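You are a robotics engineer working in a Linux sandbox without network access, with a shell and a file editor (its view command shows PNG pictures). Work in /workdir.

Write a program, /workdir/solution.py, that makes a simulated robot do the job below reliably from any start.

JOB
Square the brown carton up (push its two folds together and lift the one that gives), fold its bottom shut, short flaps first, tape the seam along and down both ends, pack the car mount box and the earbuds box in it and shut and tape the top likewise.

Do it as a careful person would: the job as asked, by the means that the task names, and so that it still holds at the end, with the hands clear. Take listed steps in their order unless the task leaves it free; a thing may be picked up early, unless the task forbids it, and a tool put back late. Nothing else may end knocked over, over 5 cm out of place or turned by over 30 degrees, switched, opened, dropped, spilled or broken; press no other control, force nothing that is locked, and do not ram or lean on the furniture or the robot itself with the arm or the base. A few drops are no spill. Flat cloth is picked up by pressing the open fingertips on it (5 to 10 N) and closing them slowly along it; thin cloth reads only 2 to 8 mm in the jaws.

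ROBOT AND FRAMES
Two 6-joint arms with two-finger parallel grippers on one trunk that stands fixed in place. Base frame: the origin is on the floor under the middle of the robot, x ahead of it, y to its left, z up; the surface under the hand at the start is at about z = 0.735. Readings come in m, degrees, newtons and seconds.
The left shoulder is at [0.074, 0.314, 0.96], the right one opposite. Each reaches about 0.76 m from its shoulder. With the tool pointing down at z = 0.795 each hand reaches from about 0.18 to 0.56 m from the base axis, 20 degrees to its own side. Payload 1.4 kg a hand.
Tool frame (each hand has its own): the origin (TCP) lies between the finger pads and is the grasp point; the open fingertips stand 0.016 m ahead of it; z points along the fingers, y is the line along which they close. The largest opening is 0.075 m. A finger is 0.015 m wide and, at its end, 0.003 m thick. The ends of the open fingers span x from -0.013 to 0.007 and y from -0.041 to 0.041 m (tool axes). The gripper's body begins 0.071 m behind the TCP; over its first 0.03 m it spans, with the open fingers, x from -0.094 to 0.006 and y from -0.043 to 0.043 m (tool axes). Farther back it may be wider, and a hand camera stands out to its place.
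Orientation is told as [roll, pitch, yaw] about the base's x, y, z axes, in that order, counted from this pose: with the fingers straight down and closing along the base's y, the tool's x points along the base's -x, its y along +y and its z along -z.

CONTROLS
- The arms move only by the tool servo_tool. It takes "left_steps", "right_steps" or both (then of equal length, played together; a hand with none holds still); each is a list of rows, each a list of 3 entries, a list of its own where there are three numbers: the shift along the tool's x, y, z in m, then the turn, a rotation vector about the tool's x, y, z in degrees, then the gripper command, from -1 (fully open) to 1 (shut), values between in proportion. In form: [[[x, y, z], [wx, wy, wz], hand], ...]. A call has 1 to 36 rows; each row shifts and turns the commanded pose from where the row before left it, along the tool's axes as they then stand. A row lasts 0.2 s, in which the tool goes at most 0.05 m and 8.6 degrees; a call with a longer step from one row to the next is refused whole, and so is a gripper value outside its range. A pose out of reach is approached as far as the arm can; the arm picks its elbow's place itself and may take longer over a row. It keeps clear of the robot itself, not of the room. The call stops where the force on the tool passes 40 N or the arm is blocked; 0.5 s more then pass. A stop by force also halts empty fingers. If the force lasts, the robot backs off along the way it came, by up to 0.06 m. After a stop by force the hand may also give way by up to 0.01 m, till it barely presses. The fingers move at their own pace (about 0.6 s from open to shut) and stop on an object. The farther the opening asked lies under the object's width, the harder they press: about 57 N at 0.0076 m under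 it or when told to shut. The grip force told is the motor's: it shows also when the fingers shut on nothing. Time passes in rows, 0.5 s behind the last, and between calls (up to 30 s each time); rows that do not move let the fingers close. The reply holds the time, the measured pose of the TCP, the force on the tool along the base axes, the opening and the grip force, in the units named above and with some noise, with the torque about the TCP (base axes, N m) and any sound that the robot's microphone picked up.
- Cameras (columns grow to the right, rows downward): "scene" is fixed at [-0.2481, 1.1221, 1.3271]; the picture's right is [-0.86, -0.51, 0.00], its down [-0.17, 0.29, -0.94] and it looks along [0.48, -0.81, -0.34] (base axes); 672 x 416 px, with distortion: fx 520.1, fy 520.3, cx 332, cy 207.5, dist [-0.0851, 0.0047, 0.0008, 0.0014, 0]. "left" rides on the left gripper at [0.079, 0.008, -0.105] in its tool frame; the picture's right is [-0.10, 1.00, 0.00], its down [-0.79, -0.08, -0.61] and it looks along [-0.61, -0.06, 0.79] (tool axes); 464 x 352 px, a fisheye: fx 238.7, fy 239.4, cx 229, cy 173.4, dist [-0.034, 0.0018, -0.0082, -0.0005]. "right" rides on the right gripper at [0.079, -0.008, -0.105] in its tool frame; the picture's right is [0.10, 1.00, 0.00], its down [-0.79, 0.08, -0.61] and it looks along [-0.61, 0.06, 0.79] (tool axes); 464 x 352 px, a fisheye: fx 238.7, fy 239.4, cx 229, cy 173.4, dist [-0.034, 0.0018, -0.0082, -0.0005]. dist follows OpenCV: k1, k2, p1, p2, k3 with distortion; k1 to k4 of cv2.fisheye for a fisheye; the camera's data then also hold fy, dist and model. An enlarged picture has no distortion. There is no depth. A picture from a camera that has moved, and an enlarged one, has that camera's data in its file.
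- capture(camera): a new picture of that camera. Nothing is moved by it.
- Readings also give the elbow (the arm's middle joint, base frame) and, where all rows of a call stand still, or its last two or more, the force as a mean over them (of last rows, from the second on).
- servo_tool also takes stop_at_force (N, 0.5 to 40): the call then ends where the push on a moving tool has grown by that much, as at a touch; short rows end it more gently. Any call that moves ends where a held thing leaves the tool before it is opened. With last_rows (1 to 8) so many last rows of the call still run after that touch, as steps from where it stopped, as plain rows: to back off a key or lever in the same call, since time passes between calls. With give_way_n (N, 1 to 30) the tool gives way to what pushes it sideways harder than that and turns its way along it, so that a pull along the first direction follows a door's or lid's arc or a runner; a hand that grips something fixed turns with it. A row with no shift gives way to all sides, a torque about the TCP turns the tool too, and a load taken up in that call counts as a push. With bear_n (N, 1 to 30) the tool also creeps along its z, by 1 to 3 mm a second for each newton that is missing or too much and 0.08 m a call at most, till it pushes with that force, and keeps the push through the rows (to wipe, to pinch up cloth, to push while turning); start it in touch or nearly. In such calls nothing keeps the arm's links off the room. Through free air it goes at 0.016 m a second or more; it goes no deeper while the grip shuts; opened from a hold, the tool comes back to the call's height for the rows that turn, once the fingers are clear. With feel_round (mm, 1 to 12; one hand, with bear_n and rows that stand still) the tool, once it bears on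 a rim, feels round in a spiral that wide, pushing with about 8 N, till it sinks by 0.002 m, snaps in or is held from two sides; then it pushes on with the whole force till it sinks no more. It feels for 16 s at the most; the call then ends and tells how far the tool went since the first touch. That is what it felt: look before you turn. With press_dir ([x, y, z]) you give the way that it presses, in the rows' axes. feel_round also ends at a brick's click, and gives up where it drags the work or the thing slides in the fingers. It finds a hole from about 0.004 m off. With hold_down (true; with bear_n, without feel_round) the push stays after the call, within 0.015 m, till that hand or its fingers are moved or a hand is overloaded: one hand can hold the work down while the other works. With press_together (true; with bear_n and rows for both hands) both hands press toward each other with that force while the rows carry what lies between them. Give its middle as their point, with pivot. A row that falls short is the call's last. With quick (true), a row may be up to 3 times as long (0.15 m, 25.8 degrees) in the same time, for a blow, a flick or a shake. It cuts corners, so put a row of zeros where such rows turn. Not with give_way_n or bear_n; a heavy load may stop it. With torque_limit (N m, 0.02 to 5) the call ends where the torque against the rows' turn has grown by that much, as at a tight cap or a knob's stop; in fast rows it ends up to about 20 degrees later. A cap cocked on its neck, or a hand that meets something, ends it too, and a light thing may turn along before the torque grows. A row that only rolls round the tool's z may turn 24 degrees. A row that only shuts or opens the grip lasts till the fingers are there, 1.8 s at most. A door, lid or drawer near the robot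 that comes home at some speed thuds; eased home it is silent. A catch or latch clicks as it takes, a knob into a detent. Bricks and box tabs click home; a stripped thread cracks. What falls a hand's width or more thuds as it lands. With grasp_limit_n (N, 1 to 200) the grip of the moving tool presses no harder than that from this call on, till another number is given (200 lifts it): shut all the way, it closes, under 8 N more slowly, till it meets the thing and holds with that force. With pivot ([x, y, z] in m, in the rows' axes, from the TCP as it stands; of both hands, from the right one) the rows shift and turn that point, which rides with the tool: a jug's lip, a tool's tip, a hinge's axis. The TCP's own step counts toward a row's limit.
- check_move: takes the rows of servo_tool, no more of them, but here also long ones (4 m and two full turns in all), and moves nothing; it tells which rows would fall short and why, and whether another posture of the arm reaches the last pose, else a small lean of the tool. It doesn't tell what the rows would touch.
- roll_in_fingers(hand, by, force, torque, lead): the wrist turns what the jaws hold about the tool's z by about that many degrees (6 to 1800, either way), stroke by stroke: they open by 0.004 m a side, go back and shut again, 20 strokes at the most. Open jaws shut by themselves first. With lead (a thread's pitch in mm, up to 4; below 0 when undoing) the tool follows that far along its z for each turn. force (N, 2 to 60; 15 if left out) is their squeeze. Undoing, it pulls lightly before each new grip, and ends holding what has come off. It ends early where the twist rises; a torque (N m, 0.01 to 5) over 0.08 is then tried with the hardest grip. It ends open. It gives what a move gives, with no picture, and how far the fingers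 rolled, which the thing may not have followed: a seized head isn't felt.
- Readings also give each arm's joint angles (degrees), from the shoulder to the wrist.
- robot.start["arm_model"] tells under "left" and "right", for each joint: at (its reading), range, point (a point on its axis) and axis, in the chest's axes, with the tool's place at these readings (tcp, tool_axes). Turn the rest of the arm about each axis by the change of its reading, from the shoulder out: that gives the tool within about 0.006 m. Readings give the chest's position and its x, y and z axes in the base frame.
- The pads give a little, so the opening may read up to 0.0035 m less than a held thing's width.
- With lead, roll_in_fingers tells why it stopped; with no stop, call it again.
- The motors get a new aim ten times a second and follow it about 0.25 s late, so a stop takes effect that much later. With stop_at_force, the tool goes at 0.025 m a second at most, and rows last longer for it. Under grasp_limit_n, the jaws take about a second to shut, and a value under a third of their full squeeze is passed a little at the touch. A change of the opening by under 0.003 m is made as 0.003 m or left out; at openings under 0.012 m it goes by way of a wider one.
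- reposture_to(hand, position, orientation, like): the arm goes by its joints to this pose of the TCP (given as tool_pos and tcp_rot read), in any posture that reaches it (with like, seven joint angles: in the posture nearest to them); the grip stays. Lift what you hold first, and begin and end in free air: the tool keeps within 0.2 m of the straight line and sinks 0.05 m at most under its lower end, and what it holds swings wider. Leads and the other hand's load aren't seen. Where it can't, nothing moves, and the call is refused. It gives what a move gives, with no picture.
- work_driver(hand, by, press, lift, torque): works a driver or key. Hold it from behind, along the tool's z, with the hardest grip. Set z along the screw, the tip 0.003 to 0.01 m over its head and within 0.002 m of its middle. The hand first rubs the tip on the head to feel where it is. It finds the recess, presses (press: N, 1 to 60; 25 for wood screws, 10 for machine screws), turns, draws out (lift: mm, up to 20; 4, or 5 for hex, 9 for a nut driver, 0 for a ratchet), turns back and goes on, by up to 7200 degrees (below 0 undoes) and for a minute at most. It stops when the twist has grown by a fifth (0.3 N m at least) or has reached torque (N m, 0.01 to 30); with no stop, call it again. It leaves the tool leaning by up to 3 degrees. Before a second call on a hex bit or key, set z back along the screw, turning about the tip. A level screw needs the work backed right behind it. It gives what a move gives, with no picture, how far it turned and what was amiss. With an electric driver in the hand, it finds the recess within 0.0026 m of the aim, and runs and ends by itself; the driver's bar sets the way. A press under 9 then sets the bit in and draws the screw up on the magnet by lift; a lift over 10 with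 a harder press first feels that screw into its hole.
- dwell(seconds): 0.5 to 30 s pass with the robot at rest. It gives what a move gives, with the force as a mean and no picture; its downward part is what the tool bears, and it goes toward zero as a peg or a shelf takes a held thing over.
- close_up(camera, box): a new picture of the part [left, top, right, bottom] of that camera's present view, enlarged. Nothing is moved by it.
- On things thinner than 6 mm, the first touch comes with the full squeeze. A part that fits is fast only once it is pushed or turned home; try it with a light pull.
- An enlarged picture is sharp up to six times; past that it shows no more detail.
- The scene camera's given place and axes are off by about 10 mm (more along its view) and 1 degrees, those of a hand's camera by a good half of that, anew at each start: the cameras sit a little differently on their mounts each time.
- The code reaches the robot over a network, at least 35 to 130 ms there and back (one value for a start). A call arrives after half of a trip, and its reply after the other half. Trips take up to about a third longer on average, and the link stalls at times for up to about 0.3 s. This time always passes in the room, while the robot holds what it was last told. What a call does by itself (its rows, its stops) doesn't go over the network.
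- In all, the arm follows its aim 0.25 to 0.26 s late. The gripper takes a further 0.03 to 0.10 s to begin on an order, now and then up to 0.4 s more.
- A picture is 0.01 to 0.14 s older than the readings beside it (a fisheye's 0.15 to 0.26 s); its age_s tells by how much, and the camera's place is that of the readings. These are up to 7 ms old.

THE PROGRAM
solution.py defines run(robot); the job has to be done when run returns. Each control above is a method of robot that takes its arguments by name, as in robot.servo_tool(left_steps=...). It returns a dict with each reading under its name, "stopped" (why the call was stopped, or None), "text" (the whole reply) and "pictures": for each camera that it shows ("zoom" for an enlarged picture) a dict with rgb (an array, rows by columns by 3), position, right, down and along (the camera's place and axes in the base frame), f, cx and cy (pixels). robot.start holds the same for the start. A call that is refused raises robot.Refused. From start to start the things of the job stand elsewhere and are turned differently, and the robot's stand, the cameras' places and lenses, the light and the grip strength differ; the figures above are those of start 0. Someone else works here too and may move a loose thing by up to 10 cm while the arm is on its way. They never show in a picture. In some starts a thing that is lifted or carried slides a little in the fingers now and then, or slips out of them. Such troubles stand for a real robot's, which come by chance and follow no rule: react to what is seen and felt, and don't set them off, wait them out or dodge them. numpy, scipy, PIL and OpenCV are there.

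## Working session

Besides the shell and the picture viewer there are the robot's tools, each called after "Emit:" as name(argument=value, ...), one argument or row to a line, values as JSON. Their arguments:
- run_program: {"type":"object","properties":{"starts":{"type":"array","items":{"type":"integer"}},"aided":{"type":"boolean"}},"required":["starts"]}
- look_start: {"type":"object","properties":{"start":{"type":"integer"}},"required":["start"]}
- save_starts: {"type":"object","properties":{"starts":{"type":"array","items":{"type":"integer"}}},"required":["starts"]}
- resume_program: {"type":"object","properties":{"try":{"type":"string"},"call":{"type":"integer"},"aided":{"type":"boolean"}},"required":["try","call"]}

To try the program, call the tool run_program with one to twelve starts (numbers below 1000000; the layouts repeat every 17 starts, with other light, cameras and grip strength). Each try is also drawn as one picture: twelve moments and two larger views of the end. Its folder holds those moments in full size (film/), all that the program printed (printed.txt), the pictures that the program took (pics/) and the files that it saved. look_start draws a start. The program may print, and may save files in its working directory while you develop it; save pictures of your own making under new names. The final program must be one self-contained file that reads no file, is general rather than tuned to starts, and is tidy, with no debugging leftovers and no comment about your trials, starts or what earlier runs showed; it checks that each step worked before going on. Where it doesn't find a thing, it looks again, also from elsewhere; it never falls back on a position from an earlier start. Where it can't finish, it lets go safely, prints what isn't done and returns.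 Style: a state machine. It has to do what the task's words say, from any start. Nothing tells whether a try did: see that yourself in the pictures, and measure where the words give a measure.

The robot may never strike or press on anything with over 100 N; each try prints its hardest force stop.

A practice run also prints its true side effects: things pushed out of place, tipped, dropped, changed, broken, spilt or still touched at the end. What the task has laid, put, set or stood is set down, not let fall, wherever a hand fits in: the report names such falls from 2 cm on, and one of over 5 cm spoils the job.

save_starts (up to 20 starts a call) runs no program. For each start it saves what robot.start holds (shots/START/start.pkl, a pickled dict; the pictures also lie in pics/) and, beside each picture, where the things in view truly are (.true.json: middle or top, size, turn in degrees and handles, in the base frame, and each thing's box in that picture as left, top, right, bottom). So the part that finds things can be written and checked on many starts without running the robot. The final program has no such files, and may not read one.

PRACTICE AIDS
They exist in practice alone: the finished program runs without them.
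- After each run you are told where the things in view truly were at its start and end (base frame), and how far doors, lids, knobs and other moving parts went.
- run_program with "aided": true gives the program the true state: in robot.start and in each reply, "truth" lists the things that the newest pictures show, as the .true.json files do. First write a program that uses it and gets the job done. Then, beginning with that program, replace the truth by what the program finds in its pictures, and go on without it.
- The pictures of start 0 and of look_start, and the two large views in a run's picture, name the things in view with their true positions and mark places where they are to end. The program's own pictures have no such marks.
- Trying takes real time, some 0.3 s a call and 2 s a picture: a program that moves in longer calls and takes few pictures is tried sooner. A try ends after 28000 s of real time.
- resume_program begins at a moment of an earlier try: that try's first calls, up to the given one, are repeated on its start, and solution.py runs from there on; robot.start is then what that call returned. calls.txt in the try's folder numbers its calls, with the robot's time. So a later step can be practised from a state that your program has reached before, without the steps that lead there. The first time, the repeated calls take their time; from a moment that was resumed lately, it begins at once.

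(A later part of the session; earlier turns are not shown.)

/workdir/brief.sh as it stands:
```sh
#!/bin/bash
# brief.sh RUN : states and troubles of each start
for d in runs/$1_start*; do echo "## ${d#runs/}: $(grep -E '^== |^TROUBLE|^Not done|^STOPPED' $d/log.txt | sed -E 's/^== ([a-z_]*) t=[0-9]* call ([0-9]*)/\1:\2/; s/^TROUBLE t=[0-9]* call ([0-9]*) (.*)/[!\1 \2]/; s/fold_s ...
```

```bash
cd /workdir; ./brief.sh 093 | sed 's/the car mount box has slid in the fingers/CARSLID/g; s/the earbuds box has slid in the fingers/EARSLID/g; s/the tape gun has slid in the fingers/GUNSLID/g; s/pf:.*true_up/../; s/  */ /g'; for d in runs/093_start*; do echo -n "${d#runs/093_}: "; grep "  hold #" $d/log.txt | awk '{printf "%s %s %s %s | ", $2, substr($3,1,3), $(NF-2), $NF}'; echo; done
```

```text
## 093_start12: STOPPED 39.2 stopped in row 1 (left hand): the held thing left the too [!29 stopped in row 1 (left hand): the held thing left the tool; the c ..:137 fs:146 fl:155 turn_gun:176 tape:195 spin:247 tape:275 turn_over:327 tip_up:335 pack:347 [!364 a pose was out of reach] pack:383 [!402 a pose was out of reach] [!421 there is no room for the car mount box] [!428 there is no room for the car mount box] [!435 there is no room for the car mount box] [!442 there is no room for the car mount box] return_gun:449 GAVE UP end:468 
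## 093_start14: ..:117 fs:126 fl:135 turn_gun:157 tape:176 spin:231 tape:262 turn_over:324 tip_up:332 pack:344 pack:375 fs:406 [!408 the right hand is held up] fs:418 [!420 the right hand is held up] fs:430 [!432 the right hand is held up] fs:442 STOPPED 700.6 stopped in row 2 (right hand): the force on the tool pas [!444 stopped in row 2 (right hand): the force on the tool passed its return_gun:451 GAVE UP end:470 
## 093_start17: ..:146 fs:155 fl:164 turn_gun:185 tape:204 spin:269 tape:290 turn_over:347 tip_up:355 pack:367 [!384 a pose was out of reach] pack:403 [!420 a pose was out of reach] pack:439 [!456 a pose was out of reach] pack:475 [!492 a pose was out of reach] return_gun:508 GAVE UP end:527 
## 093_start18: ..:100 fs:109 fl:118 turn_gun:138 tape:157 spin:209 tape:244 turn_over:298 tip_up:306 pack:318 [!339 the carton is not seen as it should stand] pack:357 [!378 the carton is not seen as it should stand] pack:396 [!417 the carton is not seen as it should stand] pack:435 [!456 the carton is not seen as it should stand] return_gun:471 GAVE UP end:490 
## 093_start19: ..:93 fs:102 fl:111 turn_gun:132 tape:151 spin:203 tape:227 turn_over:281 tip_up:289 pack:301 [!320 a pose was out of reach] pack:338 [!357 a pose was out of reach] pack:375 pack:412 return_gun:447 GAVE UP end:466 
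## 093_start20: ..:108 fs:117 fl:126 turn_gun:147 tape:166 spin:221 tape:256 [!273 GUNSLID] tape:297 turn_over:351 tip_up:359 pack:371 [!390 a pose was out of reach] pack:408 pack:439 [!469 the earbuds box is not in the carton] [!504 the earbuds box does not stay where it is seen] [!529 the earbuds box does not stay where it is seen] [!554 the earbuds box does not stay where it is seen] [!581 the earbuds box does not stay where it is seen] return_gun:588 GAVE UP end:616 
## 093_start24: ..:92 fs:101 fl:110 turn_gun:131 tape:150 spin:202 tape:223 turn_over:277 tip_up:285 pack:297 [!318 the carton is not seen as it should stand] pack:333 [!345 the car mount box is not found] [!366 the car mount box is not found] [!381 the car mount box is not found] [!396 the car mount box is not found] [!411 the car mount box is not found] return_gun:418 GAVE UP end:437 
## 093_start25: STOPPED 39.9 stopped in row 3 (left hand): the held thing left the too [!28 stopped in row 3 (left hand): the held thing left the tool; the c [!74 the earbuds box does not stay where it is seen] [!105 the earbuds box is not where it was put] ..:179 fs:188 fl:197 turn_gun:217 tape:236 spin:288 tape:316 turn_over:370 tip_up:378 pack:390 STOPPED 602.0 stopped in row 4 (left hand): the held thing left the to [!401 stopped in row 4 (left hand): the held thing left the tool; the pack:416 [!437 a pose was out of reach] pack:455 [!476 the carton is not seen as it should stand] pack:494 [!515 the carton is not seen as it should stand] return_gun:530 GAVE UP end:549 
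## 093_start26: ..:117 fs:126 fl:135 turn_gun:155 tape:174 spin:226 tape:247 turn_over:299 tip_up:307 pack:319 pack:350 [!380 the earbuds box is not in the carton] [!401 the earbuds box is not found] [!416 the earbuds box is not found] [!431 the earbuds box is not found] [!446 the earbuds box is not found] return_gun:453 GAVE UP end:472 
## 093_start27: [!25 the left hand is held up] ..:134 fs:143 fl:152 turn_gun:176 tape:195 spin:247 tape:268 turn_over:320 tip_up:328 pack:340 pack:376 pack:407 fs:438 fs:452 [!454 the right hand is held up] fs:464 fl:473 tape:494 spin:546 tape:567 return_gun:619 end:638 
## 093_start30: ..:109 fs:118 fl:127 [!140 the long flaps do not go down] fl:150 [!160 the long flaps do not go down] fl:170 [!180 the long flaps do not go down] fl:190 [!200 the long flaps do not go down] GAVE UP end:207 
## 093_start33: ..:115 fs:124 fl:133 turn_gun:153 tape:172 spin:224 tape:245 turn_over:297 tip_up:305 pack:317 pack:348 [!378 the earbuds box is not in the carton] [!411 the earbuds box does not stay where it is seen] [!430 the left hand is held up] [!444 the left hand is held up] [!475 the earbuds box does not stay where it is seen] return_gun:482 GAVE UP end:501 
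start12: #212 tap 24218 0.53 | #292 tap 24800 0.55 | #360 car 10931 0.81 | #396 car 10611 0.52 | #400 car 10611 0.54 | 
start14: #193 tap 23854 0.37 | #289 tap 24282 0.38 | #357 car 10012 0.76 | #361 car 10012 0.61 | #388 ear 7557 0.85 | #392 ear 7557 0.89 | 
start17: #231 tap 23155 0.52 | #309 tap 23012 0.47 | #380 car 9250 0.90 | #416 car 9748 0.89 | #452 car 9659 0.90 | #488 car 9295 0.88 | 
start18: #174 tap 22939 0.44 | #263 tap 23543 0.48 | #331 car 10370 0.84 | #370 car 10716 0.84 | #409 car 10591 0.84 | #448 car 10475 0.79 | 
start19: #168 tap 21940 0.33 | #246 tap 22242 0.38 | #314 car 13214 0.83 | #318 car 13214 0.79 | #351 car 13277 0.85 | #355 car 13277 0.78 | #388 car 13287 0.85 | #394 car 13287 0.79 | #425 car 13413 0.84 | #431 car 13413 0.76 | 
start20: #183 tap 21485 0.37 | #273 tap 21297 0.01 | #316 tap 21123 0.41 | #384 car 11872 0.85 | #388 car 11872 0.72 | #421 car 11558 0.85 | #425 car 11558 0.74 | #452 ear 9159 0.92 | #456 ear 9159 0.90 | 
start24: #167 tap 20263 0.44 | #242 tap 20347 0.44 | #310 car 7791 0.90 | 
start25: #253 tap 21112 0.43 | #335 tap 21259 0.44 | #429 car 10353 0.92 | #435 car 10353 0.68 | #468 car 9797 0.92 | #507 car 9968 0.92 | 
start26: #191 tap 20035 0.33 | #264 tap 19693 0.31 | #332 car 11256 0.80 | #336 car 11256 0.73 | #363 ear 9052 0.90 | #367 ear 9052 0.87 | 
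start27: #212 tap 22360 0.42 | #285 tap 22753 0.43 | #353 car 10950 0.84 | #357 car 10950 0.73 | #389 car 11149 0.86 | #393 car 11149 0.73 | #420 ear 9081 0.82 | #424 ear 9081 0.81 | #511 tap 22828 0.41 | #584 tap 22309 0.39 | 
start30: 
start33: #189 tap 22331 0.43 | #262 tap 22111 0.41 | #330 car 8992 0.87 | #334 car 8992 0.88 | #361 ear 7475 0.90 | #365 ear 7475 0.86 | 
```

```bash
cd /workdir && wc -l p/*.py && sed -n 1,250p p/40_job.py
```

```text
   77 p/00_base.py
  275 p/10_arm.py
  345 p/20_see.py
  179 p/30_eyes.py
   49 p/35_carton.py
  870 p/40_job.py
   91 p/dev.py
 1886 total


# ---------------------------------------------------------------- the job

REST = (0, 5, 100, 70, 90, 0)
SURVEY = (((0, 5, 100, 70, 90, 0), (12, 15, 95, 39, 66, -70)),
          ((-15, -5, 141, 24, 53, -23), (37, -1, 106, 53, 109, 30)),
          ((2, 18, 93, 53, 44, -29), (7, -7, 141, 15, 52, -26)),
          ((14, 39, 50, 71, 45, 58), (-3, -7, 127, 62, 55, -91)),
          ((26, -5, 131, 22, 74, 22), (-10, 35, 89, 69, 49, 17)),
          ((35, -12, 123, 43, 61, -47), (0, 5, 100, 70, 90, 0)))
NEAR, FAR = (.12, .12, 40), (.2, .26, 90)       # how far from its last place a thing is looked for
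MIDDLE = vec(.425, 0, -90)      # where the standing carton is worked on
CAMERA = vec(.079, 0, -.105)
GUN = 'tape gun'
GUN_REST = vec(.39, -.44, 55)       # here the right hand can take the gun either way round
ROLLER, ROLLER_RADIUS = vec(.2235, -.034, 0), .012
WIDTHS = {GUN: .023, 'car mount box': .054, 'earbuds box': .054}      # as the jaws read them
GRIP_DEPTH = .026
# For packing: how far behind its middle a box is gripped, the hand's pitch, and the box's offset in the carton.
PACKING = {'car mount box': (.03, 6, -.008), 'earbuds box': (.02, 0, -.01)}

# The pose of a held thing's own axes in the tool's, and where and how it shows in the hand's camera.
Held = namedtuple('Held', 'name at axes mask pattern')


def alike(seen, place, distance, angle):
    """Whether a thing was seen, and so near to this place (x, y, yaw)."""
    return seen is not None and norm((seen - place)[:2]) < distance and abs(wrap(seen[2] - place[2])) < angle


class Job:
    """The state machine. Each state does one step, checks it, and names the state to come."""

    def __init__(self, robot):
        self.body = Body(robot)
        self.eyes = Eyes(self.body)
        self.left, self.right = self.arms = self.body.arms
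        self.board = self.bench = self.carton = self.gun_home = None
        self.places = {}        # (x, y, yaw) of the boxes and the gun
        self.held = {arm: None for arm in self.arms}
        self.packed, self.ends_taped = [], 0

    # ------------------------------------------------------------ looking

    def viewpoint(self, arm, target, azimuth, slope):
        """The pose with the camera on the target that looks most nearly this way and is easy to reach."""
        for swing, dip, distance in itertools.product((0, 15, -15, -30), (0, -8, 8, -16), (.38, .33, .44)):
            way = heading(-arm.side * (azimuth + swing)) * cos(slope + dip) - UP * sin(slope + dip)
            view = Goal(target - way * distance, rpy(0, slope + dip - 72, atan2(way[1], way[0])), OPEN, at=CAMERA)
            if arm.ease(view) > 8 and view.p[1] * arm.side > .15:
                return view
        return arm.posture(REST, OPEN)

    def look(self, target, azimuth, slope=48, arms=None):
        arms = arms or self.arms
        self.body.fly({arm: self.viewpoint(arm, target, azimuth, slope) for arm in arms})
        self.views = [self.eyes.take(arm) for arm in arms]

    def find_carton(self, *stances, arms=None):
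        """Looks for the carton as it was last known, or as one of the stances given; first near
        its place, then from other sides and all over the table."""
        stances, best = stances or [self.carton], (0, None)
        for azimuth, spans in ((60, NEAR), (80, NEAR), (40, FAR), (70, FAR)):
            self.look(stances[0].centre + UP * .02, azimuth, arms=arms)
            best = max(best, self.match(stances, spans), key=lambda found: found[0])
            if best[0] > .55:
                self.carton = best[1]
                return self.carton
        raise Trouble('the carton is not seen as it should stand')

    def match(self, stances, spans):
        """The share of the edges shown for the stance that suits the last views best, and that stance."""
        found = []
        for stance in stances:
            x, quality = self.eyes.locate(self.views, lambda *x: Carton(*x, *stance[4:]).blocks(), stance[:4],
                                          [.01 if stance.shear < 5 else 8], spans)
            found.append((quality, Carton(*x, *stance[4:])))
            if quality > .8:
                break
        return max(found, key=lambda match: match[0])

    def on_carton(self, middle, spans):
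        """What the last views show of a patch, given from the carton's top toward the left, away and up."""
        carton = self.carton
        points = carton.top + grid(middle, spans, [.005] * 3) @ vec(carton.left, carton.away, UP)
        return visible(self.views, points, carton.blocks())

    def taped(self, along, up, spans):
        """Whether a patch in line with the seam is redder than the card beside it."""
        strip, *bare = (self.on_carton((along, across, up), spans) @ (2, 1, 0) for across in (0, -.05, .05))
        bare = np.concatenate(bare)
        return len(strip) > 0 and len(bare) > 0 and np.mean(strip > np.median(bare) + .035) > .85

    def strip_shows(self):
        """Whether tape is seen down the right end and along the seam to beyond its middle."""
        seam = self.taped(-.04, CARD, (.06, .01, 0))
        for azimuth in (85, 70, 50):
            self.look(self.carton.top, azimuth, 34, [self.right])
            seam = seam or self.taped(-.04, CARD, (.06, .01, 0))
            if seam and self.taped(-HALF_LENGTH - .002, -.022, (0, .01, .01)):
                return True
        return False

    def holds(self, name):
        """Looks down into the open carton: whether this box lies there, on top of those packed before."""
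        carton, arm = self.carton, self.left
        self.rest(self.right)
        self.body.fly({arm: Goal(level(carton.top + carton.left * .02) + UP * .96, carton.leaning(arm, 0, 20), OPEN)})
        return self.eyes.locate_box([self.eyes.take(arm)], BOXES[name], self.load_top(), carton.top, (.08, .08))[1] > .48

    def load_top(self):
        return BOARD_TOP + CARD + sum(BOXES[name].size[2] for name in self.packed)

    def floor(self, points):
        """The height of the board or the table under each point; nan off the table."""
        x, y, _ = ((np.atleast_2d(points) - vec(*self.board[:2], 0)) @ turn(UP * self.board[2])).T
        table = np.where((abs(x - .15) < .41) & (abs(y) < .58), BOARD_TOP - .006, np.nan)
        return np.where((abs(x) < .23) & (abs(y) < .49), BOARD_TOP, table)

    def origin(self, name, place):
        """The middle of a box's foot, or of the gun's handle."""
        floor = np.nan_to_num(self.floor(vec(*place[:2], 0))[0], nan=BOARD_TOP)
        return vec(*place[:2], BOARD_TOP + .029 if name == GUN else floor)

    def spot(self, name, views, guess, spans):
        """The place of a box or the gun in these views, or None."""
        height = self.origin(name, guess)[2]
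        if name in BOXES:
            place, quality = self.eyes.locate_box(views, BOXES[name], height, guess, spans)
        else:
            place, quality = self.eyes.locate(views, lambda x, y, yaw, z: gun_blocks(vec(x, y, z), turn(UP * yaw)),
                                              (*guess, height), [.008], spans)
        return vec(*place[:2], wrap(place[2])) if quality > .48 else None

    def search(self, arm, name):
        """Looks for a box or the gun all over this arm's side of the table."""
        views = []
        for q in (REST, (-35, 0, 110, 55, 90, 0), (35, 0, 110, 55, 90, 0), (0, -15, 130, 25, 90, 0)):
            self.body.fly({arm: arm.posture(q, OPEN)})
            views.append(self.eyes.take(arm))
            place = self.spot(name, views, (.42, .3 * arm.side, 0), (.26, .4, 175))
            if place is not None:
                return place
        raise Trouble(f'the {name} is not found')

    # ------------------------------------------------------------ picking and placing

    def approach(self, arm, name, holds, aside):
        """Comes down over a thing, this far aside, and looks at it on the way. Gives the easiest
        of holds(place), or None if the thing is not where it was."""
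        def easiest():
            now = arm.pose()[1]
            return max(holds(self.places[name]), key=lambda goal: arm.ease(goal, backed(goal, .11))
                       + 6 * (norm(rotvec(goal.R @ now.T)) < 45))

        if self.places[name] is None:
            self.places[name] = self.search(arm, name)
        for height in (.11, .07, .038):
            place, hold = self.places[name], easiest()
            self.body.move({arm: backed(hold._replace(p=hold.p + hold.R[:, 0] * aside), height)}, .25, height == .11)
            seen = self.places[name] = self.spot(name, [self.eyes.take(arm)], place, NEAR)
            if not alike(seen, place, .018, 12):
                self.body.move({arm: backed(hold, .11)})
                return None
        return easiest()

    def pick(self, arm, name, holds):
        hold = next(filter(None, (self.approach(arm, name, holds, aside) for aside in (0, 0, .02, -.02))), None)
        if hold is None:
            raise Trouble(f'the {name} does not stay where it is seen')
        self.body.reach({arm: [backed(hold, .032), hold]}, .06)
        self.body.grip(arm, SHUT, 6, grasp_limit_n=200 if name == GUN else 30)
        if abs(arm.opening - WIDTHS[name]) > .007:
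            self.body.grip(arm, OPEN, grasp_limit_n=200)
            self.body.move({arm: backed(hold, .11)})
            raise Trouble(f'the {name} was missed')
        (p, R), place = arm.pose(ZERO), self.places[name]
        way = heading(place[2])
        axes = frame(UP - R[:, 1] * R[2, 1], x=way - R[:, 1] * (R[:, 1] @ way))
        origin, view = self.origin(name, place), self.eyes.take(arm)
        mask = view.covered(gun_blocks(origin, axes) if name == GUN else box_blocks(BOXES[name], origin, axes))
        self.held[arm] = Held(name, R.T @ (origin - p) * vec(1, 0, 1), R.T @ axes, mask, view.pattern(mask))
        self.weigh(arm)

    def check_hold(self, arm):
        """Looks whether what is held still sits in the fingers as it was taken."""
        held = self.held[arm]
        if self.eyes.take(arm).pattern(held.mask) @ held.pattern < .2:
            raise Trouble(f'the {held.name} has slid in the fingers')

    def weigh(self, arm):
        held = self.held[arm]
        arm.weight = 0
        if held:
            arm.weight, centre = (4.1, vec(.12, .01, 0)) if held.name == GUN else (BOXES[held.name].weight, ZERO)
            arm.weight_at = held.at + held.axes @ centre

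    def carried(self, arm, p, axes, push=ZERO, at=ZERO):
        """The goal that brings the point `at` of the held thing to p, and its axes to `axes`."""
        held = self.held[arm]
        return Goal(p, axes @ held.axes.T, SHUT, push, held.at + held.axes @ at)

    def resting(self, arm, place):
        return self.carried(arm, self.origin(self.held[arm].name, place), turn(UP * place[2]))

    def let_go(self, arm, goal):
        """Lowers what is held the last bit, till it stands, and opens the hand."""
        self.body.move({arm: raised(goal, .02)}, .1)
        self.body.move({arm: goal}, .04)
        self.places[self.held[arm].name] = self.held[arm] = None
        self.weigh(arm)
        self.body.move({arm: goal._replace(push=-UP)}, .04)
        self.body.grip(arm, OPEN, grasp_limit_n=200)

    def put(self, arm, place):
        """Sets down what is held, and looks whether it stands where it should."""
        name, goal = self.held[arm].name, self.resting(arm, place)
        self.body.move({arm: backed(goal, .07)}, .15)
        self.let_go(arm, goal)
        self.body.move({arm: backed(goal, .11)._replace(grip=OPEN)})
        seen = self.places[name] = self.spot(name, [self.eyes.take(arm)], place, NEAR)
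        if not alike(seen, place, .028, 18):
            raise Trouble(f'the {name} is not where it was put')

    def shift(self, arm, place):
        """Moves what was just picked to another place on the table."""
        p, R = arm.pose()
        self.body.move({arm: [Goal(p + UP * .02, R), backed(Goal(p + UP * .02, R), .06)]})
        self.put(arm, place)

    def box_holds(self, name, place, back, pitch):
        p = self.origin(name, place) + UP * (BOXES[name].size[2] - GRIP_DEPTH)
        return [Goal(p - heading(yaw) * back, rpy(0, pitch, yaw), OPEN) for yaw in (place[2], place[2] + 180)]

    def gun_holds(self, place, nose, leans):
        """Grips of the handle with the gun's nose toward the tool's x (1) or away from it (-1)."""
        axes = turn(UP * place[2])
        p = self.origin(GUN, place) + axes @ vec(.03, 0, 0)
        return [Goal(p, axes @ np.diag([nose, -nose, -1]) @ turn(Y * lean * nose), OPEN, at=ZERO) for lean in leans]

    def pick_gun(self, nose, leans):
        self.pick(self.right, GUN, lambda place: self.gun_holds(place, nose, leans))

    def rest(self, *arms):
        self.body.fly({arm: arm.posture(REST) for arm in arms})

    # ------------------------------------------------------------ states: making room

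    def survey(self):
```

```bash
cd /workdir && sed -n 600,900p p/40_job.py
```

```text
    def after_taping(self):
        self.ends_taped += 1
        if self.ends_taped % 2:
            return 'spin'
        return 'return_gun' if self.packed else 'turn_over'

    def gun_upright(self, p, lean, push=ZERO):
        """The goal with the roller at p; the lean is the handle's, toward the left."""
        u = self.carton.left
        return self.carried(self.right, p, frame(cross(UP, u), x=-UP * cos(lean) - u * sin(lean)), push, ROLLER)

    def gun_aloft(self):
        return self.gun_upright(vec(.44, -.27, .93), -45)

    def run_strip(self):
        left, right = self.arms
        carton, r = self.carton, ROLLER_RADIUS
        corner = carton.top + UP * CARD / 2 - carton.left * HALF_LENGTH
        axes, fix = np.stack([carton.left, UP, carton.away], 1), vec(0, 0, 0)

        def roll(along, up, lean, press=(0, 0), speed=.06, slack=.03):
            """One move of the roller, counted from the corner. What it is off by, where it does not
            press, is taken out in the next. Gives where it has got to."""
            aim, free = vec(along, up, 0), vec(*press, 0) == 0
            goal = self.gun_upright(corner + axes @ (aim + fix * free), lean, axes[:, :2] @ press)
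            self.body.move({right: goal}, speed)
            reached = (right.pose(goal.at)[0] - corner) @ axes
            fix[:] = np.clip(fix + .6 * (aim - reached), -.025, .025) * free
            if norm(aim - reached) > slack:
                raise Trouble('the roller has left its way')
            return reached

        self.body.fly({right: self.gun_aloft()})
        self.check_hold(right)
        roll(-.05, -.045, -42, speed=.15)
        roll(-.025, -.048, -42)
        self.body.sounds = ''
        for up in (-.048, -.031, -.015, -.002):
            roll(-r, up, -42, (4.5, 0), slack=.05)
        if not any(roll(-.008, r + .004, -38, (1, 0))[1] > r - .002 for _ in range(4)):
            raise Trouble('the roller does not get over the edge')
        if not any(roll(.008, r + .002, -27)[0] > .004 for _ in range(4)):
            raise Trouble('the roller does not get over the edge')
        roll(.016, r, -20, (0, -3))
        for along in (.04, .068, .095):
            roll(along, r, -15, (0, -6))
        self.body.move({left: [self.holding(0, 0, .045), self.holding(.06, 0, .045)]}, .1)
        self.body.fly({left: left.posture((-20, 5, 100, 70, 90, 0))})
        for along in (.13, .17, .2, .22):
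            roll(along, r, -15, (0, -6.5))
        unrolled = 'rip' in self.body.sounds
        roll(.222, r, -20, (0, -1))
        for along, up, lean in ((.25, r, -30), (.275, .016, -38), (.3, .028, -46), (.325, .028, -48), (.345, .01, -52)):
            if unrolled and 'snap' not in self.body.sounds:
                roll(along, up, lean, (0, -1), slack=.08)
        self.body.move({right: [self.gun_upright(corner + axes @ (along, .08, 0), -35) for along in (.27, 0)]}, .2)
        self.body.move({right: self.gun_aloft()}, .2)

    def lay_gun_down(self):
        self.body.fly({self.right: raised(self.resting(self.right, GUN_REST), .1)})
        self.put(self.right, GUN_REST)
        self.rest(self.right)

    def spin(self):
        """Turns the carton end for end."""
        self.bring_round(MIDDLE + (0, 0, 180))
        self.carton = self.carton._replace(yaw=self.carton.yaw - 180)
        return 'tape'

    def aligned(self, place=MIDDLE):
        """The standing carton, brought back to this place if it has strayed."""
        if (abs(place - self.carton[:3]) > (.038, .068, 14)).any():
            self.bring_round(place)
        return self.carton

    def bring_round(self, place):
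        """Turns the carton bit by bit, and shifts it as it turns, till it has this x, y and yaw."""
        for _ in range(9):
            x, y, to_go = place - self.carton[:3]
            if abs(x) < .028 and abs(y) < .05 and abs(to_go) < 7:
                return
            self.twist(np.clip(to_go, -62, 62) if abs(to_go) >= 7 else -40, vec(x, y, 0))
        raise Trouble('the carton does not turn round')

    def twist(self, angle, shift):
        """Two fingertips on opposite walls turn the standing carton, and shift it as far as that allows."""
        carton, sense = self.carton, np.sign(angle)
        pegs = []
        for k in range(4):
            out = turn(UP * 90 * k) @ carton.away
            depth, lever = (HALF_LENGTH, .04) if k % 2 else (HALF_WIDTH, .07)
            spot = out * depth + cross(UP, out) * sense * lever + UP * FLAP * (carton.near[k] < 20)
            pegs.append(((atan2(spot[1], spot[0] * sense) - 25) % 360, lever, out, spot))
        ahead, lever, out, spot = min(pegs, key=lambda peg: peg[0])     # so that the arms stay side by side
        angle = sense * min(abs(angle), 137 - ahead)
        middles, most = [carton.top], abs(angle) * lever * .0012
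        for share in np.linspace(0, 1, 9)[1:]:
            way = turn(UP * angle * share) @ out
            middles.append(middles[-1] + way * np.clip(way @ (carton.top + shift - middles[-1]), -most, most))

        def peg(arm, k, off=0):
            turned = turn(UP * angle * k / 8) * arm.side
            return arm.against(middles[k] + turned @ (spot + out * off), turned @ out, 0 if off else 1)

        self.body.fly({arm: raised(peg(arm, 0, .018), .055) for arm in self.arms})
        self.body.reach({arm: peg(arm, 0, .018) for arm in self.arms})
        self.body.move({arm: [peg(arm, k) for k in range(9)] for arm in self.arms}, .06)
        self.body.move({arm: [peg(arm, 8, .018), raised(peg(arm, 8, .018), .055)] for arm in self.arms})
        self.find_carton(Carton(*middles[-1][:2], carton.yaw + angle, *carton[3:]))

    # ------------------------------------------------------------ states: turning over and packing

    def turn_over(self):
        """Two fingertips on the end walls make an axle, on which the carton swings onto its side.
        They only hold there with the hands nearly level."""
        carton = self.aligned()
        lying = Carton(self.bench[0] + .025, .02, -90, 90, False, FOLDED, UNFOLDED)
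        axle = carton.centre - carton.away * .046 + UP * .002

        def clamp(arm, slant, p, stance, force=7, off=.004):
            inward = -stance.left * arm.side
            axes = frame(inward * cos(slant) + stance.away * sin(slant) - UP * .2, x=stance.away - UP * .5)
            return Goal(p - inward * (HALF_LENGTH + off), axes, SHUT, inward * force)

        def rolled(tilt, lift=0):
            return vec(lying.x - .127, lying.y, BOARD_TOP + lift) + turn(Y * tilt) @ vec(-.125, 0, .129), lying

        def go(*stages, speed=.04):
            self.body.move({arm: [clamp(arm, slants[arm], *stage) for stage in stages] for arm in self.arms}, speed)

        slants = {arm: max(range(14, 34, 3), key=lambda slant: arm.ease(
            clamp(arm, slant, axle, carton, 0, .025), clamp(arm, slant, *rolled(60)))) for arm in self.arms}
        self.body.fly({arm: clamp(arm, slants[arm], axle + UP * .1, carton, 0, .03) for arm in self.arms})
        self.body.reach({arm: clamp(arm, slants[arm], axle, carton, 0, .025) for arm in self.arms})
        go((axle, carton, 0), (axle, carton), (axle + vec(.02, 0, .035), carton), (axle + vec(.025, 0, .06), carton))
        go(rolled(60, .01), rolled(70), rolled(80, -.002), rolled(90, -.005), (*rolled(90, -.005), 0))
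        go((*rolled(90), 0, .025), (*rolled(90, .12), 0, .035), speed=.15)
        if self.find_carton(lying, carton).standing:
            raise Trouble('the carton did not tip over')
        return 'tip_up'

    def pack(self):
        """Sets the next box down across the middle of the carton, clear of the short flaps' swing."""
        arm, name = self.left, list(BOXES)[len(self.packed)]
        carton, (back, pitch, offset) = self.aligned(MIDDLE + (-.015, .035, 0)), PACKING[name]
        self.rest(*self.arms)
        self.pick(arm, name, lambda place: self.box_holds(name, place, back, pitch))
        floor, (p, R) = self.load_top(), arm.pose()

        def inside(foot, tilt):
            return self.carried(arm, level(carton.centre + carton.away * offset) + UP * foot,
                                turn(-carton.left * tilt) @ frame(UP, x=carton.away * -np.sign(self.held[arm].axes[0, 0])))

        self.body.move({arm: Goal(p + UP * .1, R)})
        self.body.fly({arm: inside(.97, 16 + pitch)._replace(p=vec(.36, .25, .97))})
        self.check_hold(arm)
        if norm(self.find_carton(arms=[self.right]).top - carton.top) > .02:
            raise Trouble('the carton has been moved')
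        self.body.reach({arm: inside(.97, 16 + pitch)})
        self.check_hold(arm)
        self.body.reach({arm: inside(.89, 7 + pitch)}, .1)
        self.body.reach({arm: inside(floor + .035, 1)}, .1)
        self.let_go(arm, inside(floor, 0))
        self.body.move({arm: [Goal(level(carton.centre - carton.away * .034) + UP * height, rpy(0, -tilt, carton.yaw + 90), gap(.07))
                              for height, tilt in ((.86, 0), (.96, 14))]})
        self.find_carton()
        if not self.holds(name):
            raise Trouble(f'the {name} is not in the carton')
        return self.after_packing(name)

    def after_packing(self, name):
        self.packed.append(name)
        self.rest(self.left)
        return 'pack' if len(self.packed) < len(BOXES) else 'fold_short_flaps'

    def return_gun(self):
        self.rest(*self.arms)
        self.pick_gun(-1, [max((10, 20, 30, 40), key=lambda lean: min(
            self.right.ease(*self.gun_holds(place, -1, [lean])) for place in (self.gun_home, GUN_REST)))])
        self.shift(self.right, self.gun_home)
        self.rest(self.right)
        return None

    # ------------------------------------------------------------ the machine

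    def lift_clear(self, arm):
        """Eases the hand's push, and draws it back and up."""
        if self.held[arm] and abs(arm.opening - WIDTHS[self.held[arm].name]) > .012:
            self.places[self.held[arm].name] = self.held[arm] = None
            self.weigh(arm)
        here = Goal(*arm.pose(), SHUT if self.held[arm] else min(arm.grip, gap(.012)))
        self.body.move({arm: here}, .05)
        back = backed(here, 0 if self.held[arm] else .045)
        rise = np.clip(.98 - back.p[2], .02, .22)
        ends = [Goal(back.p + UP * rise * share, turn(-Y * tilt) @ back.R) for share in (1, .6, .3) for tilt in (0, 12, 24)]
        self.body.move({arm: [back, max(ends, key=lambda goal: min(arm.ease(goal), 0))]}, .1)

    def free_hands(self):
        """Puts down what the hands hold, and brings them to rest."""
        for arm in self.arms:
            if self.held[arm]:
                name = self.held[arm].name
                place = GUN_REST if name == GUN else self.places[name]
                self.body.fly({arm: raised(self.resting(arm, place), .2 if name in BOXES else .1)})
                self.put(arm, place)
        self.body.fly({arm: arm.posture(REST, OPEN) for arm in self.arms})
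        for arm in self.arms:
            self.body.anchor(arm)

    def make_safe(self):
        for _ in range(3):
            for arm in self.arms:
                self.attempt(self.lift_clear, arm)
            if not self.attempt(self.free_hands):
                return

    def take_stock(self, state):
        """Looks how things stand after a step has failed, and names the state that suits that."""
        known = self.carton
        if state in ('survey', 'make_room', 'turn_gun', 'return_gun'):
            return state
        if state in ('place_flat', 'square', 'ease_creases', 'tip_up', 'true_up') and not self.ends_taped:
            carton = self.find_carton(known, *[known._replace(standing=standing, shear=shear) for standing, shear in (
                (False, 2), (False, 30), (False, 60), (False, 90), (True, 94), (True, 110))])
            return ('true_up' if carton.standing else 'place_flat' if carton.shear < 12 else
                    'square' if carton.shear < 45 else 'ease_creases' if carton.shear < 85 else 'tip_up')
        if state in ('turn_over', 'tip_up'):
            carton = self.find_carton(known, *[Carton(*known[:4], *stance) for stance in (
                (True, FOLDED, UNFOLDED), (False, FOLDED, UNFOLDED), (True, UNFOLDED, FOLDED))])
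            return 'tip_up' if not carton.standing else 'turn_over' if carton.near == FOLDED else 'pack'
        if state == 'fold_long_flaps':
            return state if max(self.find_long_flaps()) > 20 else 'fold_short_flaps'
        if state == 'tape':
            self.find_carton(known._replace(near=FOLDED), known._replace(near=SPRUNG))
            return self.after_taping() if self.strip_shows() else state
        self.find_carton()
        if state == 'pack':
            name = list(BOXES)[len(self.packed)]
            return self.after_packing(name) if self.places[name] is None and self.holds(name) else 'make_room'
        return state

    def attempt(self, step, *arguments):
        """What a step gives, or the trouble that it ran into."""
        try:
            return step(*arguments)
        except (Trouble, self.body.robot.Refused) as trouble:
            return Trouble(str(trouble))

    def run(self, state='survey'):
        failures = Counter()
        while state:
            outcome = self.attempt(getattr(self, state))
            while isinstance(outcome, Trouble):
                print(f'{state}: {outcome}')
                failures[state, self.ends_taped] += 1
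                self.make_safe()
                if failures[state, self.ends_taped] > 3:
                    return self.give_up(state)
                outcome = self.attempt(self.take_stock, state)
            state = outcome

    def give_up(self, state):
        if self.gun_home is not None and state != 'return_gun':
            if isinstance(self.attempt(self.return_gun), Trouble):
                self.make_safe()
        print(f'Not done: stuck at "{state}", with {self.ends_taped} of 4 seam ends taped and '
              f'{len(self.packed)} of {len(BOXES)} boxes packed.')


def run(robot):
    Job(robot).run()
```

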